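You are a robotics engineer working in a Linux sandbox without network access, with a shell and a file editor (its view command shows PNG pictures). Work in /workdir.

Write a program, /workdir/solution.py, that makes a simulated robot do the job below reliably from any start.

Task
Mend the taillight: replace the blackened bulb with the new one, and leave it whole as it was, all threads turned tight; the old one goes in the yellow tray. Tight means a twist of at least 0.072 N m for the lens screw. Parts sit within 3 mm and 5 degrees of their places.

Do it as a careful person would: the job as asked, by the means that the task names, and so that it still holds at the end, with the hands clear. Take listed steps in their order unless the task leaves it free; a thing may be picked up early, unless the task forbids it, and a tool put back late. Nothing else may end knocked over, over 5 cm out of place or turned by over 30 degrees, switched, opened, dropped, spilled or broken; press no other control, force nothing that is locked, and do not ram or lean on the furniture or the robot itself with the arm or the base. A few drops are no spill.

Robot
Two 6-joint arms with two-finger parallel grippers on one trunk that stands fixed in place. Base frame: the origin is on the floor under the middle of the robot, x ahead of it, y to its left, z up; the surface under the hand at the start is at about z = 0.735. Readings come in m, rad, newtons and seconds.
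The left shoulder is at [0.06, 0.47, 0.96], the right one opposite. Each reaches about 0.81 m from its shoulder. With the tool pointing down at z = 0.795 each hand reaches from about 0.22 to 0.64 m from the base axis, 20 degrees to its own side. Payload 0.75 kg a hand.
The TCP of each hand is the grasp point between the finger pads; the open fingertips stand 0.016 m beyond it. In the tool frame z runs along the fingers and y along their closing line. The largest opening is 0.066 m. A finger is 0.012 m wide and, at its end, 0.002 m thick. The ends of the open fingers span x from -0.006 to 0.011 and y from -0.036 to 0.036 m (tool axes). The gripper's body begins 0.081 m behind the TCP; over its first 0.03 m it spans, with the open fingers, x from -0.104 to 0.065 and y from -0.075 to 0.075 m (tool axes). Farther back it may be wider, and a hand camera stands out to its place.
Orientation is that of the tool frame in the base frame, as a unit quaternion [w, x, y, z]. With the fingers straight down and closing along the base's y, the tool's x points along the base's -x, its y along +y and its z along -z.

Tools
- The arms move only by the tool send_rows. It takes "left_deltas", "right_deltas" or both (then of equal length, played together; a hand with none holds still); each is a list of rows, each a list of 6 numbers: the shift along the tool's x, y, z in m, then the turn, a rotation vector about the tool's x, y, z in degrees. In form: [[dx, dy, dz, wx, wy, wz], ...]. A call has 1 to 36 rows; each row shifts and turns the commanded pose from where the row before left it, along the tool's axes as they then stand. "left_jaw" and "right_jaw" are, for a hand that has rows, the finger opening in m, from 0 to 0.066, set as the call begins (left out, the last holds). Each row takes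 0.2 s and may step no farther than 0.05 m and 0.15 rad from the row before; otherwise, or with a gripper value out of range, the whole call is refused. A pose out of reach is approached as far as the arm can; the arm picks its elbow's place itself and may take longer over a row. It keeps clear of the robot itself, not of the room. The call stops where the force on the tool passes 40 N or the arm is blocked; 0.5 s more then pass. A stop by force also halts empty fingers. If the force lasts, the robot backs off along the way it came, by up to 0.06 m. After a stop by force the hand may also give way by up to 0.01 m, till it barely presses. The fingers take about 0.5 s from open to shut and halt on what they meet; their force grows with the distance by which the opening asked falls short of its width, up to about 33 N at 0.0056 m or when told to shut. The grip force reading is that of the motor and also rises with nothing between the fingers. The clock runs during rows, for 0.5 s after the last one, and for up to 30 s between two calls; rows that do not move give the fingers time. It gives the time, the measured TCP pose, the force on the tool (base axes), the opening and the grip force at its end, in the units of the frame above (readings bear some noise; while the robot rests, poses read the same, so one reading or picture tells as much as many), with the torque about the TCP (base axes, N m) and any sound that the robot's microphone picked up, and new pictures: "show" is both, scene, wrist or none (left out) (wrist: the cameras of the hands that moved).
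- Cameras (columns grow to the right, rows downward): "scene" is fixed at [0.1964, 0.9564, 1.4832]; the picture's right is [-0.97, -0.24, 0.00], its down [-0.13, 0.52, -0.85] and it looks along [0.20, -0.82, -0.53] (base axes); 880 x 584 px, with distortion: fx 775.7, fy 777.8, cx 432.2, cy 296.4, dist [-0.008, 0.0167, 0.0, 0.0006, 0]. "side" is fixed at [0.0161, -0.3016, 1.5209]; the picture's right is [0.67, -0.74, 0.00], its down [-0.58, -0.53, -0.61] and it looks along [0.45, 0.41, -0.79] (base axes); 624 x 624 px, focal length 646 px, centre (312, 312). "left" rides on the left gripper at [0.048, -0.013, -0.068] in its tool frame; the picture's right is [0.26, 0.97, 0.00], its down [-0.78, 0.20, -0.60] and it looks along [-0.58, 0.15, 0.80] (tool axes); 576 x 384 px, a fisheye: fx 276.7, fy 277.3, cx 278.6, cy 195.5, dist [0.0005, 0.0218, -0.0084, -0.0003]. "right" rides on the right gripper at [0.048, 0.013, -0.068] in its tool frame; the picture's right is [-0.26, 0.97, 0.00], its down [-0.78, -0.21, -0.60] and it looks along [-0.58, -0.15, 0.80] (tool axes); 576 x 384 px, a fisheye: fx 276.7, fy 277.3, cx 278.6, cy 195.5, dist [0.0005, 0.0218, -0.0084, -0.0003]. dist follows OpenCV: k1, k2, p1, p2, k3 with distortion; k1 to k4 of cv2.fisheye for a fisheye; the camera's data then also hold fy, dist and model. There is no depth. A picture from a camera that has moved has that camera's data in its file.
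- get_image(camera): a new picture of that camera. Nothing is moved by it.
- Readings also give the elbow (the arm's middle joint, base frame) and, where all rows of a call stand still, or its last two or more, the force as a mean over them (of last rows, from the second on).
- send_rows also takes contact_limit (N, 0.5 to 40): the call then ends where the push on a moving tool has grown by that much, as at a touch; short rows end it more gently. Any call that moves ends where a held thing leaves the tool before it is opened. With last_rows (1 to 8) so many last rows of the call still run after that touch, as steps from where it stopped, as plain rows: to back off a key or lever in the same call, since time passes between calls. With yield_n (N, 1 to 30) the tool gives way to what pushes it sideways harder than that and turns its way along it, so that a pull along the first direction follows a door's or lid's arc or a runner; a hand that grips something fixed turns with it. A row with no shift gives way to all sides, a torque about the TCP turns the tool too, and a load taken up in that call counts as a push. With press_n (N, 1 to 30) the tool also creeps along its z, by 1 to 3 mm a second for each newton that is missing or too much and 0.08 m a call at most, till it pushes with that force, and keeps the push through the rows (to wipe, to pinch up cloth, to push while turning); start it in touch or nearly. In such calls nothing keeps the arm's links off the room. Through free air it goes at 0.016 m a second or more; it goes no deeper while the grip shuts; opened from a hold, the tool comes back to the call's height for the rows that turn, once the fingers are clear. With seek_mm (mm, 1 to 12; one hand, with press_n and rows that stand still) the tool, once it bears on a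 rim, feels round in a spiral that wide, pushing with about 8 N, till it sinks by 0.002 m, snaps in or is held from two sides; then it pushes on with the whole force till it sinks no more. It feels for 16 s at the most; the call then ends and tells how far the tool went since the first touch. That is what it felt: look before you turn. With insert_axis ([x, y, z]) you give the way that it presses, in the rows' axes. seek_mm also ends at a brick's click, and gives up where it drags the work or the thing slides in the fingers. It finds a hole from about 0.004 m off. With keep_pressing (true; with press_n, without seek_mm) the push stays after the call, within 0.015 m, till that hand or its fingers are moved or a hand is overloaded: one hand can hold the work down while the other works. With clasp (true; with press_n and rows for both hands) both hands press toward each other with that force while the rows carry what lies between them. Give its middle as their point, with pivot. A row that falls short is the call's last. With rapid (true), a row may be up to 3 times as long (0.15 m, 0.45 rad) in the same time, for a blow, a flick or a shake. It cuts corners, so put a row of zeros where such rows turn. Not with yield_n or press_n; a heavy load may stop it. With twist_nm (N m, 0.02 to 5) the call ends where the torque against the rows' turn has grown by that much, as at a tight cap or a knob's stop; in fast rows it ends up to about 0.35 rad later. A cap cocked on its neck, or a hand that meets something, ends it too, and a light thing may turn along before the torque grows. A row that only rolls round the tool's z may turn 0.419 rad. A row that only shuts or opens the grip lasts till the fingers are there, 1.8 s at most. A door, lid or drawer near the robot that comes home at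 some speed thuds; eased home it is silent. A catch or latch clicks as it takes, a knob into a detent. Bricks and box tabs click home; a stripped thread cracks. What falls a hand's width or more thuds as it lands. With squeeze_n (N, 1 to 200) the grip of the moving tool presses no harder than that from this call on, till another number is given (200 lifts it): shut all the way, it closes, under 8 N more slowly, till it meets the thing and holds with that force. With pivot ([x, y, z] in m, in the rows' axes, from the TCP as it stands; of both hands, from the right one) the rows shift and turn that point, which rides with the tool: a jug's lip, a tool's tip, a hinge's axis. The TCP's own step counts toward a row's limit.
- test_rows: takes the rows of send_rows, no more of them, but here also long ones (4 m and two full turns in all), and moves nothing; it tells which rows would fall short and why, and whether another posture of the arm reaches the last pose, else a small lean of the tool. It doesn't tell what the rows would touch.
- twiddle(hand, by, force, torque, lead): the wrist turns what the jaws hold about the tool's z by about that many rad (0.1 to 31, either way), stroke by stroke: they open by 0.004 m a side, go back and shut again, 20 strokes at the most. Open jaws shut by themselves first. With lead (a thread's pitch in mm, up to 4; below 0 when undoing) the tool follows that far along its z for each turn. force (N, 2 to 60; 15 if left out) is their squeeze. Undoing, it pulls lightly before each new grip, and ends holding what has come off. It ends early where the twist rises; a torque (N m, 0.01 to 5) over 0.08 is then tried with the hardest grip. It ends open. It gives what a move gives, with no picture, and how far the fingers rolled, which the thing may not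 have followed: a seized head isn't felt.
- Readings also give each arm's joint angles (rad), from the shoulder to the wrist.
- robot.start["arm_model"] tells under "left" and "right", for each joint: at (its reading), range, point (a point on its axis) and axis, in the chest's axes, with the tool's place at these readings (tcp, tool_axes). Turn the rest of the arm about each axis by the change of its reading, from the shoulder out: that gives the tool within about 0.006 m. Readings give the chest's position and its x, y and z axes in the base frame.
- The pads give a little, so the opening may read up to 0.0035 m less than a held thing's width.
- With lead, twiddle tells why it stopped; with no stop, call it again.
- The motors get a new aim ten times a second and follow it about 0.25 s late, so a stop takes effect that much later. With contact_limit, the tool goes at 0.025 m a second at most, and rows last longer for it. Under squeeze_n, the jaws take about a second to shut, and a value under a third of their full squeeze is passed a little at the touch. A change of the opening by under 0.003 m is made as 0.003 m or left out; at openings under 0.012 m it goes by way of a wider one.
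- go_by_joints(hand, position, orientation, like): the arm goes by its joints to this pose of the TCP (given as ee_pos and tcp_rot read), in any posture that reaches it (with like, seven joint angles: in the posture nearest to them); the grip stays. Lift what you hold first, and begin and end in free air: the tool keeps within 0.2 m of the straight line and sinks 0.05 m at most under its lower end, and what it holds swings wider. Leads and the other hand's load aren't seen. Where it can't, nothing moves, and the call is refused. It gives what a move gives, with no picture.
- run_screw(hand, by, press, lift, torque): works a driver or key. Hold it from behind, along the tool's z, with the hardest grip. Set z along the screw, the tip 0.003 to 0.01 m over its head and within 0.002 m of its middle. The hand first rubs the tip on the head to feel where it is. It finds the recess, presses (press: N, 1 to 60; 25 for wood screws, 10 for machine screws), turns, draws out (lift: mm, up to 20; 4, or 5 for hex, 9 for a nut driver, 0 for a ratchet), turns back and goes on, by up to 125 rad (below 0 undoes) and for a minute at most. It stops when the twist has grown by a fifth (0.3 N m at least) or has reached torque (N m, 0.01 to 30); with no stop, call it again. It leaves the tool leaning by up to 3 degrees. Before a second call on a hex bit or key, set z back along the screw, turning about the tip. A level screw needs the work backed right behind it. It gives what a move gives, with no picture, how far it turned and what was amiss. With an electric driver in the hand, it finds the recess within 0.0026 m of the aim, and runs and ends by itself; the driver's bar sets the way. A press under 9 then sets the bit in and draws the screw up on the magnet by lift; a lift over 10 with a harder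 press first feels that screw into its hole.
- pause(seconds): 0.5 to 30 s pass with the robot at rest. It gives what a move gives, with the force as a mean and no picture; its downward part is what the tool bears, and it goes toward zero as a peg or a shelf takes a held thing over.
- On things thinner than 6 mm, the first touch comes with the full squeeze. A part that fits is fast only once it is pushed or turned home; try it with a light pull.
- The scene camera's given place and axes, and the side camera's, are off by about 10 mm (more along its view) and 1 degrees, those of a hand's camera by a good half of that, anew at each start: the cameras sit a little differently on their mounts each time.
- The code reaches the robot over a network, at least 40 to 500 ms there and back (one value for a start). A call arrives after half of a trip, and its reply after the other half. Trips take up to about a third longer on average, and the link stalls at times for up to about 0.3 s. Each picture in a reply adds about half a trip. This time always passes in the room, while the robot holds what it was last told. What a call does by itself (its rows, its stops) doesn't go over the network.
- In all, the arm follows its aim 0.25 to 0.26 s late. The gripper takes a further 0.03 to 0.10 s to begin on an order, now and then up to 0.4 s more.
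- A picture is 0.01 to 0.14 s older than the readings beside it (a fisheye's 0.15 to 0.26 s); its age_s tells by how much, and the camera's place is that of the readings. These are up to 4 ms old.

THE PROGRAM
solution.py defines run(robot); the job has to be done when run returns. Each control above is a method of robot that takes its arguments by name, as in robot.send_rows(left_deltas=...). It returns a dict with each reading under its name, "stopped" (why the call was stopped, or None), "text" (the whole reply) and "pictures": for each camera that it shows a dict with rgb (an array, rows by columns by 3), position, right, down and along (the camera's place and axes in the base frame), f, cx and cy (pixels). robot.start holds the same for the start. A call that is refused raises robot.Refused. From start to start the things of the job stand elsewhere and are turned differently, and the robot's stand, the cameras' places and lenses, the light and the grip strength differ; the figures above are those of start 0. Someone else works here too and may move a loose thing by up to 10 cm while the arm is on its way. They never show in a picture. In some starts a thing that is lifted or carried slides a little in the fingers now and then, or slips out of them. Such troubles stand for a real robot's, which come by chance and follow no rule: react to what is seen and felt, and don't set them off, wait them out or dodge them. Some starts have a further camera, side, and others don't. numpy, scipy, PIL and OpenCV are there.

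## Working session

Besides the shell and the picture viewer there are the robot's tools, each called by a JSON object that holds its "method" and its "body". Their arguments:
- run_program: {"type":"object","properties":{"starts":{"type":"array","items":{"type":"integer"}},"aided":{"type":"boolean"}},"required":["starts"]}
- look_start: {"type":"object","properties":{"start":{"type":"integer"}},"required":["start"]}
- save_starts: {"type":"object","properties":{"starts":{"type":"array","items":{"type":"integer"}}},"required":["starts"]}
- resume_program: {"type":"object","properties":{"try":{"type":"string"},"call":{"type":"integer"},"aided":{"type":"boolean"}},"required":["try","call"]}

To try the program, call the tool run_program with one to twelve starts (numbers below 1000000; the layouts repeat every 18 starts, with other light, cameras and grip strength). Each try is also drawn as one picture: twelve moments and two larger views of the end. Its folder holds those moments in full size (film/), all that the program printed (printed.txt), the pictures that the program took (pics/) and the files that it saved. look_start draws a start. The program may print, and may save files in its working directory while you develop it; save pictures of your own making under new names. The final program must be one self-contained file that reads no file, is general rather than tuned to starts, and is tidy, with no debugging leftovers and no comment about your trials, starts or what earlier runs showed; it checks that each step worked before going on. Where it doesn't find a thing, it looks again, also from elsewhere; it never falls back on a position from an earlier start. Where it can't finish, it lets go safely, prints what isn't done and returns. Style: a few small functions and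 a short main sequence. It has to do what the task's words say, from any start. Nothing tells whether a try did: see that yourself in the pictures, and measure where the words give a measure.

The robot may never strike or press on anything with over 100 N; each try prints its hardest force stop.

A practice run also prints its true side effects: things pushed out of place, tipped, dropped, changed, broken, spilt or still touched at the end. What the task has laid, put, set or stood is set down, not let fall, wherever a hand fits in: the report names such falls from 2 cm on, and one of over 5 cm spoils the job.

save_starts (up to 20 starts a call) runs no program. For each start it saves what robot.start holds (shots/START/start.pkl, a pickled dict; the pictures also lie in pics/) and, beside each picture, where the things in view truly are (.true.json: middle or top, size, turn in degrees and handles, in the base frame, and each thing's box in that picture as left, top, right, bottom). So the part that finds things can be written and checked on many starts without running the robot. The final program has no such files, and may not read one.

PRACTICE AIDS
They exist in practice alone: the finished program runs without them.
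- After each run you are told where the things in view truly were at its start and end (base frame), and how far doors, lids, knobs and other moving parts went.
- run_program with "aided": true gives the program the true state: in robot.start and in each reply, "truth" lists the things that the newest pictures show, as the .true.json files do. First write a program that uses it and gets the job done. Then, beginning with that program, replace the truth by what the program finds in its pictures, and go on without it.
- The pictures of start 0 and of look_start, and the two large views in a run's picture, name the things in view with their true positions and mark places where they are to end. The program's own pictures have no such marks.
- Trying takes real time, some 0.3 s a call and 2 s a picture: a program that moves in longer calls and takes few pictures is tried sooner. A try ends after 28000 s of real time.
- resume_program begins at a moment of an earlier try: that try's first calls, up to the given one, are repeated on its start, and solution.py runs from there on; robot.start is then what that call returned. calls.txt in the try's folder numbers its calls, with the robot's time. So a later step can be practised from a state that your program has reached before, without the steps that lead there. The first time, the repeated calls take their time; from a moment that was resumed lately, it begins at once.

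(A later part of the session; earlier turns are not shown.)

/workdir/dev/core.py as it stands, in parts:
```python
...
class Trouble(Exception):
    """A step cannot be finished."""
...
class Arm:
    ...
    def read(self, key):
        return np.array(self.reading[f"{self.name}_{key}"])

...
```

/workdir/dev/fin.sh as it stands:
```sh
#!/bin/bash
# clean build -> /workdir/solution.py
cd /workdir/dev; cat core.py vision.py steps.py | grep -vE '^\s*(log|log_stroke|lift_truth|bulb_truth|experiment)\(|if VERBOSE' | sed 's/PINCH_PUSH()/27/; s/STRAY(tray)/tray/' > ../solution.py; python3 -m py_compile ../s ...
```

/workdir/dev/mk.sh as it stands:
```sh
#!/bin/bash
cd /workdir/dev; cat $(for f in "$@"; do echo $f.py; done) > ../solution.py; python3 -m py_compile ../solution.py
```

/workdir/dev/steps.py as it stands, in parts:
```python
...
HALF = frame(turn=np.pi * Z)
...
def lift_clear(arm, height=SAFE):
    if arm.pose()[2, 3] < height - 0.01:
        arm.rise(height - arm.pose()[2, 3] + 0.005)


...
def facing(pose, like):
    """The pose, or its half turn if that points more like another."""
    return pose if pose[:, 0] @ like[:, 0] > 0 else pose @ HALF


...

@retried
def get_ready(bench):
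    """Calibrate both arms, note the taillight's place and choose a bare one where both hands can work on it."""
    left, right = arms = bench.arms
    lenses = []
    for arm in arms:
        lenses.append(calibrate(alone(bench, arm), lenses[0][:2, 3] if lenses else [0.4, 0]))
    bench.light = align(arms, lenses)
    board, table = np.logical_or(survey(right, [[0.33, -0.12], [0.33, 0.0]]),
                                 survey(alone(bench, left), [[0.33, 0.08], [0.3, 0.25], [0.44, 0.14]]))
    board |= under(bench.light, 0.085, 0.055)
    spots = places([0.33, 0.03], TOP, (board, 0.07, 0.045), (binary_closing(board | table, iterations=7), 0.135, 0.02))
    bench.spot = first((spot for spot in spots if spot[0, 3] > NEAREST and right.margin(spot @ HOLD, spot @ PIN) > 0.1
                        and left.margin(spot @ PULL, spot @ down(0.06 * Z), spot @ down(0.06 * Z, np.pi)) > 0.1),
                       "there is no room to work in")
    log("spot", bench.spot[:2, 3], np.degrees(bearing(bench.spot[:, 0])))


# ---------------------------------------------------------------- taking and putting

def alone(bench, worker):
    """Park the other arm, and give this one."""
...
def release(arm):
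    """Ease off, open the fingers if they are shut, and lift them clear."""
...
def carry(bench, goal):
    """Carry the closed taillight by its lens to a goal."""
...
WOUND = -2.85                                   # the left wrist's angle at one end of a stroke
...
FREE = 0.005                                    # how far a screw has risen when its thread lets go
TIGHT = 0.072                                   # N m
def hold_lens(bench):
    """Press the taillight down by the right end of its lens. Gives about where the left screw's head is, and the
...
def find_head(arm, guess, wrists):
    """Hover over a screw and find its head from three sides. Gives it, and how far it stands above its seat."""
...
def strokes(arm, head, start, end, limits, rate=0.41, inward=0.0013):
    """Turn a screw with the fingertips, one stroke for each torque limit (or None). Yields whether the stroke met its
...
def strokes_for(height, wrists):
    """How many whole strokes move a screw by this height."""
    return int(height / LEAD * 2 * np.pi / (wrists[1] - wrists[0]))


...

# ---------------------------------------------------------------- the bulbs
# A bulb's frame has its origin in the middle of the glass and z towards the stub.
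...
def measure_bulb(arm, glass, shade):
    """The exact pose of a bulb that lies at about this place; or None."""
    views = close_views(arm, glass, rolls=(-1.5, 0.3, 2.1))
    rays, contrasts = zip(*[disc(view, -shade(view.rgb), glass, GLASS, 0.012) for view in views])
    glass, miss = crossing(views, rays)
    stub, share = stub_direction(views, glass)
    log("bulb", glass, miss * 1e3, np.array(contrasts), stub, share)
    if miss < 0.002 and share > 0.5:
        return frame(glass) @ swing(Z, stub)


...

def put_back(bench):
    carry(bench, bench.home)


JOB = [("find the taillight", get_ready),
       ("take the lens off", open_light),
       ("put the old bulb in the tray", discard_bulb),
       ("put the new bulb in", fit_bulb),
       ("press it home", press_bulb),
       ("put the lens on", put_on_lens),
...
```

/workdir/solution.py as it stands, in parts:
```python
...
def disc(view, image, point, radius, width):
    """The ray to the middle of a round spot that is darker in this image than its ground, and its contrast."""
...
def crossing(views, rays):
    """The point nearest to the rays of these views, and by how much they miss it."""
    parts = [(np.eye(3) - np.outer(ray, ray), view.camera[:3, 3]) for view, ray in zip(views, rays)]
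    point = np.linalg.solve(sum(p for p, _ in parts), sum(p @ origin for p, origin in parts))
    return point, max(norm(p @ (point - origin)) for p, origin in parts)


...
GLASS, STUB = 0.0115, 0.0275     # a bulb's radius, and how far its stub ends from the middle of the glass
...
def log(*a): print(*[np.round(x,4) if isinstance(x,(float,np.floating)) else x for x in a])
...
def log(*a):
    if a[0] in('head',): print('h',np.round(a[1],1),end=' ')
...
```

```bash
cd /workdir/dev
python3 - <<'E'
s=open('steps.py').read()
a=s.index('@retried\ndef tighten_screw'); b=s.index('# ---------------------------------------------------------------- the bulbs')
s=s[:a]+'''@retried
def tighten_screw(bench):
    """Run the left screw in, then work it on with short strokes until it withstands the twist that counts as tight."""
    (left, right), (head, wrists), stops = bench.arms, hold_lens(bench), []
    for _ in range(14):
        head, risen = find_head(left, head, wrists)
        if risen > (0.002 if stops else 0.001):
            any(strokes(left, head, *wrists, [None] * (strokes_for(min(risen, FREE), wrists) - 1) + [TIGHT] * 9))
        else:
            stops += strokes(left, head, WOUND, WOUND + 1, [None, None, TIGHT] * 3, 0.1, 0.003)
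        release(left)
        tight = len(stops) >= 18 and sum(stops[9:]) >= 2
        if tight or len(stops) >= 36:
            if not tight:
                print("A lens screw is home, but the fingers slip on it before its twist can be read.")
            lift_clear(left)
            return release(right)
    raise Trouble("a lens screw does not get tight")


'''+s[b:]
open('steps.py','w').write(s)
E
cat > t17.py <<'E'
def recheck(bench):
    carry(bench, facing(bench.spot, bench.light @ HALF))
    (left, right), (head, wrists) = bench.arms, hold_lens(bench)
    head, risen = find_head(left, head, wrists)
    list(strokes(left, head, WOUND, WOUND + 1, [None, None, TIGHT] * 2, 0.1, 0.003))
    release(left); lift_clear(left); release(right)
JOB.insert(-1,('recheck',recheck))
E
./mk.sh core vision steps dbg t17; python3 mock.py 9 14 2>&1 | tail -5
```

```text
9 1836 [] -88.0 78
[]
14 1785 [] 13.0 78
[]
```

{"method": "run_program", "body": {"starts": [9,14,16,17], "aided": true}}

```text
start 9: the program ran to its end; ended at 1896 s after 1056 calls; force stops 0; side effects: none; picture: runs/058_start9/film.png
truly, at the start (base frame, m): taillight body middle [0.395, -0.048, 0.767], turned -87.0 degrees; red tail lens middle [0.402, -0.047, 0.773], turned -87.0 degrees; new bulb middle [0.444, -0.183, 0.754], turned -88.0 degrees; lens screw middle [0.399, -0.001, 0.787], turned -87.0 degrees; lens screw middle [0.404, -0.093, 0.787], turned -87.0 degrees; yellow tray top [0.39, 0.113, 0.749], turned -90.0 degrees; yellow tray middle [0.39, 0.113, 0.76], turned -90.0 degrees; orange cross screwdriver middle [0.237, -0.226, 0.76], turned -90.0 degrees; taillight parts board middle [0.329, -0.087, 0.746], turned -90.0 degrees; yellow plug middle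 [0.559, -0.529, 0.741], turned -90.0 degrees; taillight leaflet middle [0.68, -0.001, 0.868], turned -90.0 degrees; yellow patch lead middle [0.464, -0.565, 0.737]; yellow plug middle [0.559, -0.601, 0.741], turned -90.0 degrees
truly, at the end (base frame, m): taillight body middle [0.394, -0.05, 0.767], turned -88.0 degrees; red tail lens middle [0.401, -0.05, 0.773], turned -88.0 degrees; new bulb middle [0.401, -0.05, 0.773], turned 92.0 degrees; lens screw middle [0.399, -0.004, 0.787], turned -93.0 degrees; lens screw middle [0.403, -0.096, 0.787], turned 15.0 degrees; blackened bulb middle [0.388, 0.129, 0.759], turned 54.0 degrees; yellow tray top [0.39, 0.112, 0.749], turned -90.0 degrees; orange cross screwdriver middle [0.238, -0.227, 0.76], turned -90.0 degrees; orange work shirt middle [0.539, 0.445, 0.781], its own corners (two of the hem, then the upper outer ends) [[0.499, 0.485, 0.737], [0.433, 0.411, 0.737], [0.555, 0.385, 0.736], [0.463, 0.552, 0.736]], the middle of its top edge [0.54, 0.447, 0.737], 12% lying open; taillight parts board middle [0.329, -0.088, 0.746], turned -90.0 degrees; yellow patch lead middle [0.464, -0.565, 0.737]; yellow tray middle [0.39, 0.112, 0.76], turned -90.0 degrees
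 1.0406 -0.3183 -0.2089]
lens left 0.8654 [ 0.3076 -0.0285  0.7943] -90.2274 [0.3624 0.1566]
== tighten_screw 969.6
lens right 0.879 [ 0.3082 -0.0275  0.7949] 91.3304 [0.4549 0.4437]
pre right 0.8977 [-0.4226  0.2135 -0.1967] -0.7838
take right 0.055
head [-0.0568  0.4752  4.0063] 0.1814 [0.6161 0.5688 0.508 ] (0.792, 151)
...........t<60,77>t<40,117>t<30,77>t<50,117>S139:<-60,0>head [-0.4192  0.526   0.2458] 0.1872 [0.6323 0.5969 0.5275] (0.787, 129)
.<180,128>125 .<150,128>124 t<70,158>121 .<70,108>119 .<100,128>118 S5:<-110,0>118 .<170,328>115 .<70,208>114 S17:<-90,0>113 head [-1.9647  3.1043 -0.4566] 0.2594 [0.6191 0.5773 0.5204] (0.787, 113)
.<100,158>112 .<50,68>111 S4:<-120,0>111 .<20,228>110 .<20,208>109 S26:<-90,0>109 .<0,108>108 .<70,228>107 S25:<-70,0>106 == carry 1286.6
lens left 0.7436 [ 0.3061 -0.0204  0.7938] 88.4299 [-0.4794  0.0394]
pre left 0.9306 [-0.101  -0.4715  1.0551] -0.1077
take left 0.0552
set [ 0.2455 -0.4427 -0.2387] 0.0552
lens left 0.7922 [ 0.3024 -0.027   0.7935] -89.8587 [0.2405 0.2246]
== tighten_screw 1344.8
lens right 0.7821 [ 0.3023 -0.0272  0.7943] -88.3423 [ 0.3273 -0.5341]
pre right 0.8523 [ 0.2861  1.3687 -0.4342] -0.7117
take right 0.0552
head [ 0.3068 -2.3763  4.1356] 0.2068 [0.565  0.5547 0.5241] (0.792, 46)
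............t<80,65>t<40,85>t<70,65>t<80,85>S73:<-20,0>head [-1.6904  1.3701 -0.1095] 0.5931 [0.6242 0.5965 0.5222] (0.787, 15)
.<70,107>14 .<90,177>13 S17:<-120,0>12 .<-10,197>12 .<0,177>7 S33:<-60,0>6 .<10,157>5 .<50,177>4 S36:<-50,0>4 head [-1.281   2.0337  0.2829] 0.364 [0.6096 0.5907 0.5356] (0.787, 4)
.<180,129>3 .<150,179>1 S2:<-70,0>1 .<120,249>0 .<40,209>-1 S47:<-20,0>-2 .<60,229>-3 .<60,199>-5 S55:<-90,0>-6 == carry 1678.2
lens left 0.6242 [ 0.2977 -0.0205  0.7937] -90.3913 [-0.627   0.6487]
pre left 0.9595 [0.676  0.6101 0.5897] 0.0252
take left 0.0552
set [ 0.0764 -0.644  -0.3966] 0.0552
lens left 0.6078 [ 0.302  -0.0269  0.7938] 90.1536 [-0.4741  1.3204]
lens right 0.7372 [ 0.3028 -0.0271  0.7946] 91.8186 [ 0.1475 -0.5906]
pre right 0.8864 [-0.6556  1.3644 -0.4972] -0.7273
take right 0.0552
head [ 0.1694 -2.605  -0.1794] 0.1434 [0.649  0.5977 0.5071] (0.787, 108)
.<90,78>107 .<110,148>106 S12:<-90,0>106 .<60,188>105 .<80,238>105 t<10,218>103 == carry 1830.4
lens right 0.8931 [ 0.3035 -0.0234  0.7943] 90.6423 [0.4945 0.756 ]
pre right 0.9178 [ 0.3039 -0.5441  0.944 ] 0.1881
take right 0.0552
set [-0.7543 -1.3005 -0.0875] 0.0552
lens right 0.9603 [ 0.4044 -0.0521  0.7947] -86.7221 [-0.1612 -0.0341]

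start 14: the program ran to its end; ended at 2020 s after 1025 calls; force stops 0; side effects: none; picture: runs/058_start14/film.png
truly, at the start (base frame, m): taillight body middle [0.322, 0.07, 0.767], turned -133.0 degrees; red tail lens middle [0.327, 0.066, 0.773], turned -133.0 degrees; new bulb middle [0.445, -0.13, 0.754], turned 13.0 degrees; lens screw middle [0.359, 0.099, 0.787], turned -133.0 degrees; lens screw middle [0.295, 0.032, 0.787], turned -133.0 degrees; yellow tray top [0.442, 0.22, 0.749], turned -89.0 degrees; yellow tray middle [0.442, 0.22, 0.76], turned -89.0 degrees; orange cross screwdriver middle [0.298, -0.122, 0.76], turned -89.0 degrees; taillight parts board middle [0.385, 0.019, 0.746], turned -89.0 degrees; orange work shirt middle [0.589, 0.545, 0.781], its own corners (two of the hem, then the upper outer ends) [[0.549, 0.585, 0.737], [0.483, 0.51, 0.737], [0.605, 0.485, 0.736], [0.513, 0.651, 0.736]], the middle of its top edge [0.59, 0.547, 0.737], 12% lying open; taillight leaflet middle [0.699, -0.006, 0.868], turned -74.0 degrees
truly, at the end (base frame, m): taillight body middle [0.324, 0.072, 0.767], turned -135.0 degrees; red tail lens middle [0.329, 0.068, 0.773], turned -135.0 degrees; new bulb middle [0.329, 0.068, 0.773], turned 46.0 degrees; lens screw middle [0.361, 0.101, 0.787], turned -12.0 degrees; lens screw middle [0.296, 0.035, 0.787], turned 165.0 degrees; blackened bulb middle [0.426, 0.227, 0.759], turned 146.0 degrees; yellow tray top [0.442, 0.22, 0.749], turned -89.0 degrees; yellow tray middle [0.442, 0.22, 0.76], turned -89.0 degrees; orange cross screwdriver middle [0.298, -0.123, 0.76], turned -89.0 degrees; yellow patch lead middle [0.514, -0.465, 0.737]
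0492]
over [-0.1644  0.5331  8.0303]
seated [-0.098   0.4332  0.917 ]
lens left 0.8523 [0.3543 0.0544 0.7957] -90.0739 [0.9708 0.8056]
== tighten_screw 1033.7
lens right 0.7866 [0.3538 0.0537 0.7938] 90.2917 [-0.0051 -0.455 ]
pre right 0.8864 [ 0.4555  0.4331 -0.7876] -0.4572
take right 0.0551
head [-0.7429  0.278   4.7778] 0.2807 [0.5261 0.6103 0.3979] (0.792, -14)
............t<60,106>t<80,156>S83:<-50,0>head [-3.581   0.8653  0.8176] 0.382 [0.6199 0.6964 0.3879] (0.787, -18)
.<110,175>-22 .<110,135>-25 S36:<-40,0>-27 .<110,295>-31 .<110,245>-34 S3:<-50,0>-34 .<90,195>-37 .<10,85>-40 S3:<-40,0>-40 head [-1.1454  1.3718  0.355 ] 0.1565 [0.5745 0.6435 0.4098] (0.787, -40)
.<70,137>-43 .<150,197>-45 S56:<-40,0>-48 .<120,257>-49 .<80,177>-51 S16:<0,0>-52 .<60,157>-53 .<110,177>-54 t<70,157>-56 == carry 1379.1
lens left 0.8684 [0.3487 0.0598 0.7953] 89.3274 [-0.2379 -0.1694]
pre left 0.7361 [-0.1659  2.2723 -0.1795] 0.5809
take left 0.0553
set [1.8283 0.4313 0.8115] 0.0553
lens left 0.8836 [0.3574 0.0659 0.7946] -90.2445 [1.0051 0.1063]
== tighten_screw 1440.8
lens right 0.7358 [0.3571 0.066  0.7935] -90.3957 [-0.3341 -0.0656]
pre right 0.8977 [ 0.1854 -0.2506 -1.4026] -0.2284
take right 0.0551
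head [ 0.207  -0.1001  5.1273] 0.2968 [0.5156 0.6149 0.4091] (0.792, 179)
.............t<90,111>S55:<-30,0>head [-1.0028  0.0188 -0.1803] 0.2956 [0.582  0.6671 0.4215] (0.787, 144)
.<120,197>143 .<150,197>141 t<150,177>138 .<160,157>137 .<170,177>136 t<140,197>134 .<160,177>132 .<170,157>131 t<140,127>130 head [-1.8393  0.8823  0.5556] 0.5524 [0.5902 0.6703 0.4196] (0.787, 130)
.<140,176>129 .<100,156>128 S6:<-40,0>128 .<70,176>127 .<160,246>126 S25:<0,0>126 .<90,176>125 .<30,136>124 t<120,156>123 == carry 1789.4
lens left 0.719 [0.3557 0.0693 0.7952] -90.818 [ 0.8144 -0.4777]
pre left 0.9718 [0.376  0.5526 0.5567] -0.1351
take left 0.0553
set [ 0.7238 -1.0328  1.2437] 0.0553
lens left 0.7267 [0.3564 0.062  0.7948] 90.3499 [-0.1723  0.3443]
lens right 0.7622 [0.3557 0.0625 0.7942] 90.5146 [0.27   0.2051]
pre right 0.875 [ 0.1773 -0.5376 -0.8752] -0.331
take right 0.0553
head [-0.1295  0.4638  0.033 ] 0.4647 [0.5649 0.6613 0.4088] (0.787, -55)
.<100,157>-57 .<130,137>-58 S20:<-20,0>-58 .<30,137>-59 .<110,177>-60 S23:<-10,0>-60 == carry 1951.4
lens left 0.7533 [0.3566 0.0642 0.7951] 89.4952 [0.2165 0.0813]
pre left 0.7887 [ 0.4982  3.0097 -0.1884] 0.5493
take left 0.0553
set [ 0.3737 -0.0804  0.6891] 0.0553
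lens left 0.75 [0.3315 0.0677 0.7951] -134.9461 [0.3394 0.4393]

start 16: the program ran to its end; ended at 2658 s after 1277 calls; force stops 0; side effects: none; picture: runs/058_start16/film.png
truly, at the start (base frame, m): taillight body middle [0.328, 0.012, 0.767], turned -88.0 degrees; red tail lens middle [0.334, 0.012, 0.773], turned -88.0 degrees; new bulb middle [0.489, -0.167, 0.754], turned 31.0 degrees; lens screw middle [0.332, 0.058, 0.787], turned -88.0 degrees; lens screw middle [0.336, -0.034, 0.787], turned -88.0 degrees; yellow tray top [0.425, 0.113, 0.749], turned -86.0 degrees; orange cross screwdriver middle [0.3, -0.237, 0.76], turned -86.0 degrees; taillight parts board middle [0.379, -0.091, 0.746], turned -86.0 degrees; yellow tray middle [0.425, 0.113, 0.76], turned -86.0 degrees; taillight leaflet middle [0.727, -0.099, 0.868], turned -88.0 degrees
truly, at the end (base frame, m): taillight body middle [0.327, 0.016, 0.767], turned -88.0 degrees; red tail lens middle [0.334, 0.015, 0.773], turned -88.0 degrees; new bulb middle [0.334, 0.016, 0.773], turned -59.0 degrees; lens screw middle [0.332, 0.062, 0.787], turned 77.0 degrees; lens screw middle [0.335, -0.03, 0.787], turned -150.0 degrees; blackened bulb middle [0.421, 0.123, 0.759], turned 69.0 degrees; yellow tray top [0.425, 0.112, 0.749], turned -86.0 degrees; orange cross screwdriver middle [0.3, -0.238, 0.76], turned -86.0 degrees; taillight parts board middle [0.38, -0.091, 0.746], turned -86.0 degrees; yellow tray middle [0.425, 0.112, 0.76], turned -86.0 degrees; orange work shirt middle [0.589, 0.445, 0.781], its own corners (two of the hem, then the upper outer ends) [[0.549, 0.485, 0.737], [0.483, 0.41, 0.737], [0.605, 0.385, 0.736], [0.513, 0.551, 0.736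]], the middle of its top edge [0.59, 0.447, 0.737], 12% lying open; yellow patch lead middle [0.514, -0.565, 0.737]
06  0.3983 -1.2315] 0.6399 [0.7361 0.7147 0.4297] (0.787, -14)
.<20,123>-26 .<70,103>-28 t<90,123>-31 .<60,103>-33 .<90,53>-34 t<150,153>-37 .<70,103>-38 .<90,133>-39 t<100,193>-42 head [ 0.7226 -0.0097 -1.2597] 0.4073 [0.7119 0.6786 0.4707] (0.787, -42)
.<90,133>-44 .<130,123>-45 t<100,103>-47 .<80,123>-48 .<90,123>-49 t<50,63>-51 .<90,103>-52 .<90,133>-52 t<60,83>-54 head [-1.133   0.4503 -1.0777] 0.3573 [0.7667 0.7269 0.4303] (0.787, -54)
.<80,163>-55 .<140,143>-55 S15:<-60,0>-55 .<150,243>-56 .<150,243>-57 S24:<-90,0>-57 .<70,193>-58 .<140,163>-59 S24:<-30,0>-59 == carry 1871.5
lens left 0.7451 [0.323  0.0368 0.7946] 82.8829 [0.2294 0.0127]
pre left 0.9 [-0.6752  0.3405 -0.5461] -0.0413
take left 0.0552
set [-0.1292 -1.3851  4.02  ] 0.0552
lens left 0.8163 [0.3204 0.025  0.7939] -89.601 [0.0374 0.8389]
== tighten_screw 1940.5
lens right 0.775 [0.3205 0.0252 0.795 ] -89.5364 [-0.2987 -0.0559]
pre right 0.8295 [-0.0517 -0.6763 -0.8616] -0.2986
take right 0.055
head [ 0.3978 -0.4513  3.6965] 0.3883 [0.6985 0.7005 0.4508] (0.792, -55)
..........t<-20,59>t<10,39>t<90,79>t<-10,79>t<20,109>S46:<-80,0>head [-1.6956  1.7364 -0.7752] 0.1243 [0.7026 0.739  0.4168] (0.787, -90)
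.<100,79>-91 .<110,149>-93 S25:<-100,0>-90 .<50,229>-90 .<130,319>-92 S2:<-70,0>-92 .<160,219>-94 .<80,129>-95 t<140,249>-97 head [ 0.3081  0.4688 -1.0527] 0.3789 [0.6807 0.7144 0.4295] (0.787, -97)
.<50,143>-99 .<190,143>-100 S16:<-10,0>-100 .<120,193>-101 .<120,243>-103 S7:<-50,0>-103 .<70,143>-104 .<140,163>-105 !<-20,43>-105 head [-1.3696  0.4897 -0.5337] 0.2284 [0.7055 0.7423 0.4159] (0.787, -105)
.<130,93>-144 .<70,93>177 S12:<10,0>175 .<70,73>174 .<120,163>170 S5:<-40,0>169 .<80,123>164 .<120,73>159 t<-40,53>159 == carry 2413.9
lens left 0.7039 [0.3172 0.0303 0.7944] -90.7788 [ 0.7097 -0.2734]
pre left 0.9143 [-0.655  0.478 -0.375] -0.1022
take left 0.0552
set [-0.0845  0.6536 -1.5591] 0.0552
lens left 0.9459 [0.32  0.027 0.794] 90.067 [0.3571 0.3095]
lens right 0.7938 [0.3204 0.0265 0.7946] 90.3575 [-0.2996 -0.2973]
pre right 0.8523 [ 0.0389  0.0734 -0.7264] -0.4187
take right 0.055
head [-1.5266 -0.2931 -1.4074] 0.3781 [0.7184 0.7378 0.4132] (0.787, -58)
.<150,128>-59 .<80,88>-60 S31:<-150,0>-60 .<150,278>-61 .<100,228>-62 S6:<-90,0>-62 == carry 2585.8
lens left 0.8609 [0.3221 0.0295 0.7937] 90.033 [-0.018   0.5198]
pre left 0.7429 [-0.5582  1.8416 -0.5735] 0.3809
take left 0.0552
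set [-0.3989  0.7633  0.4457] 0.0552
lens left 0.7905 [0.3392 0.0118 0.7935] -87.9394 [0.0599 0.5272]

start 17: the program ran to its end; ended at 1909 s after 1064 calls; force stops 0; side effects: none; picture: runs/058_start17/film.png
truly, at the start (base frame, m): taillight body middle [0.482, -0.084, 0.767], turned -84.0 degrees; red tail lens middle [0.489, -0.083, 0.773], turned -84.0 degrees; new bulb middle [0.467, -0.23, 0.754], turned 58.0 degrees; lens screw middle [0.484, -0.037, 0.787], turned -84.0 degrees; lens screw middle [0.494, -0.129, 0.787], turned -84.0 degrees; yellow tray top [0.49, 0.074, 0.749], turned -90.0 degrees; orange cross screwdriver middle [0.338, -0.265, 0.76], turned -90.0 degrees; taillight parts board middle [0.429, -0.125, 0.746], turned -90.0 degrees; yellow tray middle [0.49, 0.074, 0.76], turned -90.0 degrees; taillight leaflet middle [0.758, -0.009, 0.868], turned -96.0 degrees
truly, at the end (base frame, m): taillight body middle [0.366, 0.033, 0.767], turned 91.0 degrees; red tail lens middle [0.359, 0.033, 0.773], turned 91.0 degrees; new bulb middle [0.36, 0.033, 0.773], turned -123.0 degrees; lens screw middle [0.36, -0.013, 0.787], turned -3.0 degrees; lens screw middle [0.359, 0.079, 0.787], turned -167.0 degrees; blackened bulb middle [0.485, 0.085, 0.759], turned 84.0 degrees; yellow tray top [0.492, 0.073, 0.749], turned -90.0 degrees; orange cross screwdriver middle [0.338, -0.265, 0.76], turned -90.0 degrees; taillight parts board middle [0.429, -0.126, 0.746], turned -90.0 degrees
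9318 [-1.2886  0.1817 -2.1725] -0.1496
take right 0.0551
head [-2.5978  3.8003 10.5445] 0.5408 [0.4101 0.5182 0.2336] (0.799, -78)
.............t<70,140>t<30,70>S116:<-40,0>head [-2.8344 -0.6245 -1.2232] 0.0939 [0.5969 0.7065 0.3454] (0.787, 159)
.<60,90>150 .<60,110>146 S7:<-70,0>146 .<90,230>141 .<40,180>138 S5:<-130,0>138 .<60,330>134 .<150,300>130 t<120,260>125 head [-1.1888  1.459  -0.8781] 0.4198 [0.5881 0.6968 0.3696] (0.787, 125)
.<70,125>124 .<130,125>121 S22:<-160,0>121 .<110,295>119 .<160,335>118 t<50,215>117 .<130,285>115 .<70,285>114 t<50,175>112 head [-0.6633  0.4854 -0.1154] 0.3712 [0.5697 0.7018 0.3837] (0.787, 112)
.<70,155>111 .<60,105>110 t<140,85>108 .<110,105>107 .<90,115>106 S7:<-140,0>106 == carry 1355.9
lens left 0.8291 [0.358  0.04   0.7936] 92.1707 [-0.4991  0.2197]
pre left 0.7867 [0.04   0.8837 0.7887] 0.1133
take left 0.0553
set [-0.4989  0.1044 -0.0833] 0.0553
lens left 0.9484 [0.365  0.0274 0.7934] -89.9244 [0.495  1.1687]
== tighten_screw 1413.0
lens right 0.8377 [0.3651 0.0267 0.7937] -89.8136 [0.5764 0.3496]
pre right 0.9091 [-0.0754 -0.0215 -2.3765] -0.0663
take right 0.0551
head [-0.3584 -0.1717  3.8334] 0.2423 [0.5135 0.6579 0.3891] (0.792, -36)
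..........t<30,75>t<90,75>t<70,95>t<20,95>S107:<-60,0>head [-1.865   0.032  -0.9683] 0.1268 [0.5953 0.719  0.3439] (0.787, -67)
.<100,179>-69 .<120,129>-71 S13:<-140,0>-71 .<50,229>-72 .<90,249>-79 S12:<-150,0>-79 .<100,349>-80 .<140,279>-82 S16:<-60,0>-83 head [ 0.1227  2.1806 -0.352 ] 0.2403 [0.5873 0.6867 0.3744] (0.787, -83)
.<90,109>-84 .<70,199>-85 S2:<-70,0>-85 .<80,249>-87 .<60,319>-88 S53:<-20,0>-90 .<180,269>-92 .<200,269>-93 S12:<-80,0>-94 == carry 1729.2
lens left 0.7707 [0.3626 0.0324 0.7939] -90.3183 [-0.1268 -0.1544]
pre left 0.9211 [ 0.0495  1.2062 -0.207 ] -0.2224
take left 0.0553
set [-1.3007  1.0748 -0.837 ] 0.0553
lens left 0.8442 [0.364  0.0283 0.7932] 90.3522 [-0.0037  1.2347]
lens right 0.7756 [0.3643 0.0274 0.7933] 90.4954 [-0.6028 -0.2228]
pre right 0.8977 [-0.0325  0.159  -1.9207] -0.1453
take right 0.0551
head [ 0.0234 -0.0919 -1.0216] 0.2525 [0.5513 0.6969 0.4036] (0.787, 107)
.<140,139>106 .<130,119>105 S3:<-90,0>105 .<160,289>104 .<110,269>103 S35:<-110,0>102 == carry 1883.3
lens right 0.9108 [0.3638 0.0295 0.7941] 90.374 [0.1819 0.3522]
carry: the lens is out of reach
== carry 1901.6
carry: the taillight is out of reach
== carry 1903.8
carry: the taillight is out of reach
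Stopped: carry failed 3 times. Not done: set the taillight back in its place
```

```bash
cd /workdir; cut -c1-260 runs/058_start16/printed.txt | grep -vE '^(pre|take|lens|set) ' | head -120
```

```text
== get_ready 0.0
calibrate left 0.9009 [-6.124   2.1876  2.798 ] [-0.      0.3097 -0.3979 -3.2247 -0.341   0.925 ] [0.4691 0.8936 0.5645 0.318  1.08   0.2175] [0.3267 0.0012] -89.1848
calibrate right 0.9676 [ 2.2056  4.1839 -1.9946] [-0.     -0.5491  0.2533 -2.5973 -1.687   1.596 ] [0.6994 0.481  1.369  0.4854 0.7009 0.7751 0.3444] [0.3471 0.0045] -88.1978
align [1.6039 0.8738]
spot [0.32  0.026] -90.0
== carry 141.6
== undo_screw 191.3
head [-0.8025  1.2997 -1.7174] 0.3379 [0.7118 0.731  0.4272] (0.787, 0)
.................head [-1.1066 -0.7923  3.3843] 0.27 [0.7143 0.7254 0.4003] (0.792, 26)
== carry 395.0
== undo_screw 459.5
head [-0.9127 -0.7332 -0.2592] 0.7388 [0.7183 0.7408 0.437 ] (0.787, 0)
.................head [-1.1741 -1.5279  3.0839] 0.3687 [0.7149 0.7331 0.4187] (0.792, 32)
== take_off_lens 668.0
  pinned FL [0.9 0.8 0.1] FR [ 1.4  1.3 -1. ] zR 776.4 0.0614 [('body', 324, 26, 767, 0), ('crew', 317, -20, 792, 0), ('crew', 318, 72, 792, 0), ('lens', 317, 27, 774, 0)]
  0 [20.4133  0.8584] FL [ 3.1 -3.6 -6.3] FR [0.1 0.2 0.4] zR 777.2 0.0614 [('body', 322, 27, 767, 0), ('crew', 314, -19, 807, 1), ('crew', 315, 73, 808, 1), ('lens', 314, 26, 794, 1), ('lens', 314, 27, 794, 1)]
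take_off_lens: the left arm stopped: stopped in row 5 (left hand): the held thing left the tool; the commanded pose is now the measured one
== take_off_lens 758.5
  pinned FL [ 0.1  0.5 -0.4] FR [-0.4  0.  -0.7] zR 776.9 0.0614 [('body', 323, 27, 767, 0), ('crew', 315, -19, 792, 0), ('crew', 317, 73, 792, 0), ('lens', 317, 27, 774, 1)]
  0 [17.6901 -0.199 ] FL [ 3.4 -3.7 -7.2] FR [ 0.   0.4 -0.6] zR 776.7 0.0614 [('body', 318, 32, 777, 8), ('crew', 313, -18, 806, 1), ('crew', 314, 74, 807, 8), ('crew', 314, 74, 808, 8), ('lens', 314, 28, 793, 1)]
  up FL [ 0.1  1.4 -1.7] FR [ 0.   0.4 -0.6] zR 776.7 0.0614 [('body', 317, 37, 767, 0), ('crew', 315, -17, 847, 1), ('crew', 316, 74, 848, 1), ('crew', 316, 75, 848, 1), ('lens', 315, 29, 834, 1)]
== discard_bulb 883.2
body left 0.7698 [0.3162 0.0335 0.7944] 87.2887 [0.335  0.2353]
socket [0.2135 0.1167]
body right 0.7524 [0.3168 0.034  0.7951] 87.3242 [-0.2401  0.1106]
[ 942.3 heard: pop ]
pull 8 [ 3.551  -5.448  12.5053] [ 0.5 -0.2 -4.8] 0.0216 [ 0.4  2.5 17.8]
pull 12 [  4.1774 -11.5751  25.1693] [ 0.1  0.5 -4.9] 0.0216 [-0.4 -0.8 29.4]
tray [0.4301 0.111  0.749 ] (array([0.415 , 0.1223, 0.749 ]), np.False_)
in tray [0.7006 0.727 ]
== fit_bulb 998.9
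body right 0.7403 [0.3163 0.0341 0.7941] 87.0977 [-0.2422  0.2825]
socket [0.6924 0.7375]
glass 0.5977
bulb [ 0.5002 -0.1742  0.7581] 0.6155 [0.726  0.7808 0.8664] [-0.7725  0.6005 -0.2067] 0.8366
down [0.9085 1.0116 1.5717]
refit 0.6911 [ 0.6121 -0.6606]
held 0.8451 -1.0 1.7189
  aimed 1067.8 est [-2.4  0.2 32.4] F [ 0.7 -1.8 -0.2] 0.0216 ([0.309, 0.036, 0.805], 116.0, 1) ([0.317, 0.037, 0.767], 87.0)
feel [ 0.8904 -0.8471  2.3734] [-0.1  2.1  0.3]
push 8 [ 0.9  1.2 11.9] [316.7595  25.2993 786.6693]
[ 1081.7 heard: snap ]
push 11 [ 0.7  4.5 15.1] [316.9161  25.0753 785.8324]
  let go 1088.4 est [ 1.4 -1.9 60.3] F [ 1.5  3.2 -1.7] 0.0376 ([0.311, 0.034, 0.773], 116.0, 0) ([0.317, 0.033, 0.767], 87.0)
body right 0.8393 [0.3169 0.0304 0.7951] 87.3229 [-0.046   0.2374]
socket [ 0.0471 -0.1066]
== press_bulb 1098.6
== put_on_lens 1098.6
body left 0.8477 [0.3158 0.0299 0.7934] 87.2438 [0.2111 0.4704]
in hand 0.9821 [2.0224 0.1649 0.7109] [-0.1151 -0.0852 -0.3497]
over [-0.2159 -0.0056  7.5742]
seated [ 0.7852 -0.4133  3.9298]
put_on_lens: the lens does not sit on the body
== put_on_lens 1186.0
== take_off_lens 1186.0
  pinned FL [ 1.  -0.5 -0.3] FR [ 2.3  1.4 -3. ] zR 781.0 0.0618 [('body', 324, 32, 767, 0), ('crew', 313, -13, 792, 5), ('crew', 313, -13, 792, 6), ('crew', 317, 79, 793, 23), ('lens', 314, 33, 777, 5)]
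  0 [21.2762  0.2479] FL [ 3.5 -4.1 -5.2] FR [ 1.3  1.2 -0.9] zR 781.3 0.0618 [('body', 324, 35, 767, 0), ('crew', 311, -13, 812, 5), ('crew', 311, -12, 812, 5), ('crew', 316, 80, 813, 5), ('lens', 312, 34, 799, 5)]
  up FL [-0.2  0.5 -0.6] FR [ 1.3  1.2 -0.9] zR 781.3 0.0618 [('body', 324, 35, 767, 0), ('crew', 312, -12, 853, 4), ('crew', 317, 80, 852, 4), ('lens', 313, 34, 839, 4)]
body left 0.8188 [0.3232 0.0316 0.7937] 83.902 [0.1575 0.4188]
in hand 0.9821 [-0.0855  0.1399  0.3066] [-0.01   -0.1269 -0.1699]
over [0.155  0.2313 5.6215]
seated [ 1.0297  2.0391 -0.8221]
== tighten_screw 1390.9
head [-2.131   0.5171  3.7255] 0.1769 [0.7436 0.7105 0.4019] (0.792, -1)
.........t<40,91>t<80,101>t<10,21>t<30,101>t<60,121>S79:<-110,0>head [-0.5306  0.3983 -1.2315] 0.6399 [0.7361 0.7147 0.4297] (0.787, -14)
.<20,123>-26 .<70,103>-28 t<90,123>-31 .<60,103>-33 .<90,53>-34 t<150,153>-37 .<70,103>-38 .<90,133>-39 t<100,193>-42 head [ 0.7226 -0.0097 -1.2597] 0.4073 [0.7119 0.6786 0.4707] (0.787, -42)
.<90,133>-44 .<130,123>-45 t<100,103>-47 .<80,123>-48 .<90,123>-49 t<50,63>-51 .<90,103>-52 .<90,133>-52 t<60,83>-54 head [-1.133   0.4503 -1.0777] 0.3573 [0.7667 0.7269 0.4303] (0.787, -54)
.<80,163>-55 .<140,143>-55 S15:<-60,0>-55 .<150,243>-56 .<150,243>-57 S24:<-90,0>-57 .<70,193>-58 .<140,163>-59 S24:<-30,0>-59 == carry 1871.5
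== tighten_screw 1940.5
head [ 0.3978 -0.4513  3.6965] 0.3883 [0.6985 0.7005 0.4508] (0.792, -55)
..........t<-20,59>t<10,39>t<90,79>t<-10,79>t<20,109>S46:<-80,0>head [-1.6956  1.7364 -0.7752] 0.1243 [0.7026 0.739  0.4168] (0.787, -90)
.<100,79>-91 .<110,149>-93 S25:<-100,0>-90 .<50,229>-90 .<130,319>-92 S2:<-70,0>-92 .<160,219>-94 .<80,129>-95 t<140,249>-97 head [ 0.3081  0.4688 -1.0527] 0.3789 [0.6807 0.7144 0.4295] (0.787, -97)
.<50,143>-99 .<190,143>-100 S16:<-10,0>-100 .<120,193>-101 .<120,243>-103 S7:<-50,0>-103 .<70,143>-104 .<140,163>-105 !<-20,43>-105 head [-1.3696  0.4897 -0.5337] 0.2284 [0.7055 0.7423 0.4159] (0.787, -105)
.<130,93>-144 .<70,93>177 S12:<10,0>175 .<70,73>174 .<120,163>170 S5:<-40,0>169 .<80,123>164 .<120,73>159 t<-40,53>159 == carry 2413.9
head [-1.5266 -0.2931 -1.4074] 0.3781 [0.7184 0.7378 0.4132] (0.787, -58)
.<150,128>-59 .<80,88>-60 S31:<-150,0>-60 .<150,278>-61 .<100,228>-62 S6:<-90,0>-62 == carry 2585.8
```

```bash
cd /workdir; for s in 9 14 17; do echo "#### $s"; cut -c1-330 runs/058_start$s/printed.txt | grep -vE '^(pre|take|lens|set|pull|push) ' | sed '/== tighten/,$d' | cut -c1-250; done
```

```text
#### 9
== get_ready 0.0
calibrate left 0.9176 [0.431  3.6158 3.9314] [ 0.     -0.4834  0.1506 -5.017  -0.5984  2.0525] [0.7184 0.3372 0.6321 0.6753 0.3392 0.5156 0.275 ] [ 0.389  -0.0604] -89.6278
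calibrate right 0.9824 [-1.172   2.3958 -3.9916] [ 0.     -0.0718 -0.0317  1.2988  0.0624  0.6255] [0.9845 0.4126 0.2413 0.6319 0.8541 0.9448 0.364 ] [ 0.3984 -0.0438] -85.4575
align [ 1.8096 -0.9763]
spot [ 0.302 -0.028] -90.0
== carry 119.0
== undo_screw 172.1
head [-1.017  -2.0797 -0.1901] 0.1541 [0.6725 0.6221 0.5097] (0.787, 0)
..................head [-0.3722  1.0326  3.9899] 0.2121 [0.6462 0.5515 0.5285] (0.792, 60)
== carry 354.7
== undo_screw 413.5
head [-0.7133 -3.3814 -0.1904] 0.0797 [0.6565 0.605  0.5285] (0.787, 1)
..................head [2.3449 0.815  4.1451] 0.1353 [0.5293 0.4637 0.5746] (0.792, 30)
== take_off_lens 597.7
  pinned FL [-1.1  0.1  0.5] FR [-0.1  0.   0.5] zR 776.5 0.0617 [('body', 308, -24, 767, 0), ('crew', 301, 22, 792, 0), ('crew', 302, -70, 792, 0), ('lens', 301, -24, 774, 0)]
  0 [23.3593  0.2913] FL [ 4.6 -7.  -5.5] FR [0.4 0.4 0.8] zR 776.8 0.0617 [('body', 308, -24, 767, 0), ('crew', 300, 23, 810, 0), ('crew', 301, -69, 810, 0), ('lens', 300, -24, 796, 0)]
  up FL [ 2.  -2.7 -1.8] FR [0.4 0.4 0.8] zR 776.8 0.0617 [('body', 308, -24, 767, 0), ('crew', 301, 23, 850, 0), ('crew', 302, -69, 851, 0), ('lens', 301, -24, 837, 0)]
== discard_bulb 706.4
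body left 0.7915 [ 0.3052 -0.0266  0.7939] 89.8917 [0.0345 0.1082]
socket [0.2592 0.1934]
body right 0.8355 [ 0.3057 -0.0257  0.7942] 91.3977 [0.1283 0.0984]
[ 759.0 heard: pop ]
tray [0.3898 0.1123 0.749 ] (array([0.3943, 0.11  , 0.749 ]), np.True_)
in tray [0.7146 0.7186]
== fit_bulb 807.9
body right 0.8098 [ 0.3063 -0.0252  0.795 ] 91.4915 [0.1356 0.1396]
socket [0.9284 0.7007]
glass 0.6415
bulb [ 0.4475 -0.1782  0.7556] 0.5942 [0.7298 0.7864 0.8666] [ 0.0475 -0.9768 -0.2088] 0.8107
down [0.2109 0.602  1.6279]
refit 0.6609 [1.1001 0.1765]
held 0.8012 1.5 3.4377
  aimed 864.6 est [-2.7 -0.8 30.7] F [-0.1  0.6 -0.9] 0.0216 ([0.301, -0.025, 0.804], -89.0, 2) ([0.308, -0.024, 0.767], 90.0)
feel [-0.2641 -0.7325  0.3642] [-3.6 -3.6  5.2]
[ 882.5 heard: snap ]
  let go 888.4 est [-1.  -0.7 59. ] F [ 1.4  1.9 -2.2] 0.0376 ([0.302, -0.026, 0.773], -90.0, 0) ([0.309, -0.026, 0.767], 91.0)
body right 0.6875 [ 0.3076 -0.0272  0.7947] 91.721 [0.4414 0.4261]
socket [ 0.0035 -0.041 ]
== press_bulb 896.5
== put_on_lens 896.5
body left 0.645 [ 0.3063 -0.0284  0.7936] 90.2221 [-0.2351  0.2623]
in hand 0.9483 [ 0.055   0.2221 -0.1091] [-0.1235  0.3338 -0.1269]
over [ 0.4303 -0.7395  8.1279]
seated [ 1.0406 -0.3183 -0.2089]
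#### 14
== get_ready 0.0
calibrate left 0.9014 [-5.4417 -0.2537  5.6299] [-0.     -0.1237  0.09   -0.4133 -0.8404 -1.2174] [0.548  1.1732 0.6246 0.4454 0.2649 0.6695 0.4407] [0.329  0.0657] -133.4176
calibrate right 0.9703 [ 2.9995  0.9127 -2.7853] [-0.      0.1602 -0.1177 -2.0993 -1.6348 -0.881 ] [0.4553 0.4535 0.8594 0.8274 0.6249 0.3789 0.5157] [0.3387 0.0612] -134.1815
align [0.0637 0.988 ]
spot [0.356 0.062] -90.0
== carry 154.2
== undo_screw 205.4
head [ 0.0842 -0.3141  0.5141] 0.3045 [0.5531 0.6667 0.4352] (0.787, 0)
...............head [ 0.8763 -1.3664  5.4398] 0.1582 [0.5032 0.6005 0.4091] (0.792, -173)
== carry 382.8
== undo_screw 440.2
head [-0.4548 -0.1876 -0.1345] 0.3242 [0.573  0.6528 0.4181] (0.787, 0)
................head [-0.04   -2.9034  4.764 ] 0.0963 [0.5579 0.6102 0.398 ] (0.792, -17)
== take_off_lens 627.1
  pinned FL [-1.9  0.7  0.4] FR [ 0.7 -0.3 -0.9] zR 776.7 0.0616 [('body', 361, 59, 767, 0), ('crew', 354, 13, 792, 0), ('crew', 354, 104, 792, 0), ('lens', 354, 59, 774, 0)]
  0 [21.8529  0.6085] FL [ 3.9 -3.7 -5.6] FR [ 0.3  1.  -0.9] zR 777.3 0.0616 [('body', 359, 59, 767, 0), ('crew', 352, 12, 809, 1), ('crew', 353, 104, 810, 1), ('lens', 352, 58, 796, 1)]
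  up FL [ 1.7 -1.5 -0.9] FR [ 0.3  1.  -0.9] zR 777.3 0.0616 [('body', 359, 59, 767, 0), ('crew', 354, 12, 850, 0), ('crew', 354, 105, 850, 0), ('lens', 354, 58, 836, 0)]
== discard_bulb 751.1
body left 0.7874 [0.3551 0.0592 0.7953] 90.0238 [0.3974 0.1409]
socket [0.2297 0.201 ]
body right 0.8961 [0.3545 0.0595 0.7941] 90.1444 [ 0.0114 -0.2604]
[ 807.5 heard: pop ]
tray [0.44   0.2195 0.749 ] (array([0.4437, 0.2188, 0.749 ]), np.True_)
in tray [0.6965 0.6682]
== fit_bulb 860.7
body right 0.89 [0.3545 0.0587 0.7944] 90.0364 [ 0.0623 -0.2951]
socket [0.9457 0.7979]
glass 0.678
bulb [ 0.4418 -0.1319  0.7553] 0.4118 [0.8713 0.856  0.9556] [ 0.9522  0.2269 -0.2046] 0.791
down [-0.9085 -0.4197  0.9448]
refit 0.7951 [-0.0536 -1.0566]
held 0.7627 -0.5 1.7189
  aimed 920.0 est [ 0.3 -1.1 30.1] F [ 0.2  0.2 -0.8] 0.0217 ([0.352, 0.057, 0.805], -90.0, 2) ([0.358, 0.059, 0.767], 90.0)
feel [-0.461  -1.5686  0.8531] [-0.5 -1.5  2.6]
[ 934.6 heard: snap ]
  let go 941.1 est [-1.6 -3.9 55.1] F [ 2.3  2.6 -1.7] 0.0376 ([0.351, 0.053, 0.773], -90.0, 0) ([0.357, 0.053, 0.767], 90.0)
body right 0.8831 [0.3534 0.0533 0.794 ] 90.0887 [ 0.0846 -0.1348]
socket [-0.0126 -0.0759]
== press_bulb 952.1
== put_on_lens 952.1
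body left 0.8013 [0.3539 0.0527 0.7952] 89.9075 [0.4196 0.2142]
in hand 0.9825 [-1.263   0.2256 -0.1704] [ 0.0858  0.2612 -0.0492]
over [-0.1644  0.5331  8.0303]
seated [-0.098   0.4332  0.917 ]
#### 17
== get_ready 0.0
calibrate left 0.9201 [ 2.6234 -2.3518 -1.9015] [-0.      0.294  -0.1354 -0.0761 -2.0164  2.2277] [0.9062 0.412  1.0869 1.0081 0.4191 0.8298 0.2065 0.4698] [ 0.495  -0.0857] -83.7607
calibrate right 0.9878 [-3.7202 -2.0038  4.0312] [ 0.     -0.1258  0.2902 -2.4502 -0.8476  0.77  ] [0.6236 0.4284 0.5633 0.2199 0.4556 0.5851 0.3586] [ 0.4956 -0.0913] -84.3652
align [-0.2592  0.4656]
spot [0.365 0.026] -90.0
== carry 120.3
== undo_screw 173.6
head [ 0.1086 -0.5653 -0.9258] 0.1849 [0.5278 0.6792 0.3888] (0.787, 0)
.................head [-1.8901 -2.6412  4.263 ] 0.1576 [0.5198 0.6355 0.336 ] (0.792, 45)
== carry 351.0
== undo_screw 408.2
head [ 0.5854  0.5181 -0.9358] 0.3028 [0.5613 0.6838 0.3953] (0.787, 0)
.................head [-0.7646 -0.6679  3.257 ] 0.2318 [0.5182 0.642  0.3573] (0.792, -62)
== take_off_lens 593.1
  pinned FL [ 2.6 -1.8 -0.2] FR [ 2.3  1.9 -2.1] zR 776.1 0.0617 [('body', 369, 33, 767, 0), ('crew', 362, 79, 792, 0), ('crew', 364, -13, 792, 0), ('lens', 362, 33, 774, 0)]
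  0 [19.1888  0.1816] FL [ 4.6 -3.2 -5.1] FR [ 0.4 -0.5 -1.3] zR 776.3 0.0617 [('body', 367, 39, 767, 0), ('crew', 358, 79, 807, 1), ('crew', 360, -13, 806, 1), ('lens', 359, 33, 793, 1)]
  up FL [-0.1 -0.6 -2.7] FR [ 0.4 -0.5 -1.3] zR 776.3 0.0617 [('body', 367, 39, 767, 0), ('crew', 359, 80, 850, 1), ('crew', 362, -12, 849, 1), ('lens', 360, 34, 836, 1)]
== discard_bulb 698.0
body left 0.6447 [0.3645 0.0347 0.7926] 92.1207 [0.2685 0.7231]
socket [0.227  0.2219]
body right 0.6645 [0.3651 0.0353 0.7943] 92.211 [0.5106 0.1871]
[ 748.1 heard: pop ]
tray [0.4902 0.0732 0.749 ] (array([0.4946, 0.071 , 0.749 ]), np.True_)
in tray [0.6762 0.6928]
== fit_bulb 805.4
body right 0.727 [0.3658 0.0351 0.7945] 91.74 [0.4091 0.0825]
socket [0.8774 0.7773]
glass 0.7528
bulb [ 0.4741 -0.2405  0.7558] 0.3256 [0.7174 0.7068 0.8755] [-0.5946  0.7764 -0.209 ] 0.8456
down [ 1.4524  0.9887 11.6862]
refit 0.8037 [-0.5531 -0.8356]
held 0.8641 1.0 1.1459
  aimed 863.8 est [ 1.4  0.4 31.3] F [-0.1  0.   0.2] 0.0219 ([0.363, 0.039, 0.805], -120.0, 1) ([0.367, 0.038, 0.767], 92.0)
feel [ 0.582  -0.2775  1.7525] [-0.6 -1.8  3.1]
[ 877.1 heard: snap ]
  let go 883.0 est [ 0.  -1.1 57.9] F [ 1.6  0.5 -2.1] 0.0378 ([0.362, 0.038, 0.773], -121.0, 0) ([0.368, 0.038, 0.767], 92.0)
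body right 0.773 [0.3666 0.0339 0.7944] 91.8954 [0.2771 0.249 ]
socket [-0.0515 -0.0637]
== press_bulb 890.9
== put_on_lens 890.9
body left 0.8149 [0.3658 0.0333 0.7937] 91.7899 [0.3876 0.4552]
in hand 1.0 [0.2123 0.1796 0.0215] [-0.318  -0.22    0.1981]
over [ 0.561  -0.2447  8.3716]
seated [-1.836  -0.5431 -0.9724]
```

```bash
cd /workdir/dev
python3 - <<'E'
s=open('steps.py').read()
s=s.replace('''def put_back(bench):
    carry(bench, bench.home)
''','''def put_back(bench):
    """Turn the taillight the way round that it was, and carry it to its place."""
    if bench.light[:, 0] @ bench.home[:, 0] < 0:
        carry(bench, facing(bench.spot, bench.home))
    carry(bench, bench.home)
''')
open('steps.py','w').write(s)
E
./mk.sh core vision steps dbg; python3 mock.py 17 2>&1 | tail -3; ./fin.sh; grep -nE 'log|truth|VERBOSE|STRAY|PINCH_PUSH' ../solution.py | grep -v 'np.log'; python3 - <<'E'
import ast
src=open('/workdir/solution.py').read(); t=ast.parse(src)
for f in ast.walk(t):
    if isinstance(f,ast.FunctionDef):
        st={n.id for n in ast.walk(f) if isinstance(n,ast.Name) and isinstance(n.ctx,ast.Store)}|{a.arg for a in f.args.args}
        ld={n.id for n in ast.walk(f) if isinstance(n,ast.Name) and isinstance(n.ctx,ast.Load)}
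        u=st-ld-{'_','self'}
        if u: print(f.name,u)
import re
for n in t.body:
    names=[n.name] if isinstance(n,(ast.FunctionDef,ast.ClassDef)) else [x.id for x in ast.walk(n) if isinstance(x,ast.Name) and isinstance(x.ctx,ast.Store)] if isinstance(n,ast.Assign) else [a.asname or a.name for a in n.names] if isinstance(n,(ast.Import,ast.ImportFrom)) else []
    for k in names:
        if len(re.findall(r'\b'+k+r'\b',src))<2: print('unused',k)
E
```

```text
17 1802 [] 58.0 78
[]
1376 ../solution.py
measure_bulb {'contrasts'}
unused run
```

```bash
cd /workdir/dev; python3 - <<'E'
s=open('steps.py').read()
s=s.replace('''    rays, contrasts = zip(*[disc(view, -shade(view.rgb), glass, GLASS, 0.012) for view in views])
    glass, miss = crossing(views, rays)
''','''    glass, miss = crossing(views, [disc(view, -shade(view.rgb), glass, GLASS, 0.012)[0] for view in views])
''').replace('log("bulb", glass, miss * 1e3, np.array(contrasts), stub, share)','log("bulb", glass, miss * 1e3, stub, share)')
open('steps.py','w').write(s)
E
./fin.sh; cp ../solution.py clean_v8.py; cp steps.py steps_v8.py
```

```text
1375 ../solution.py
```

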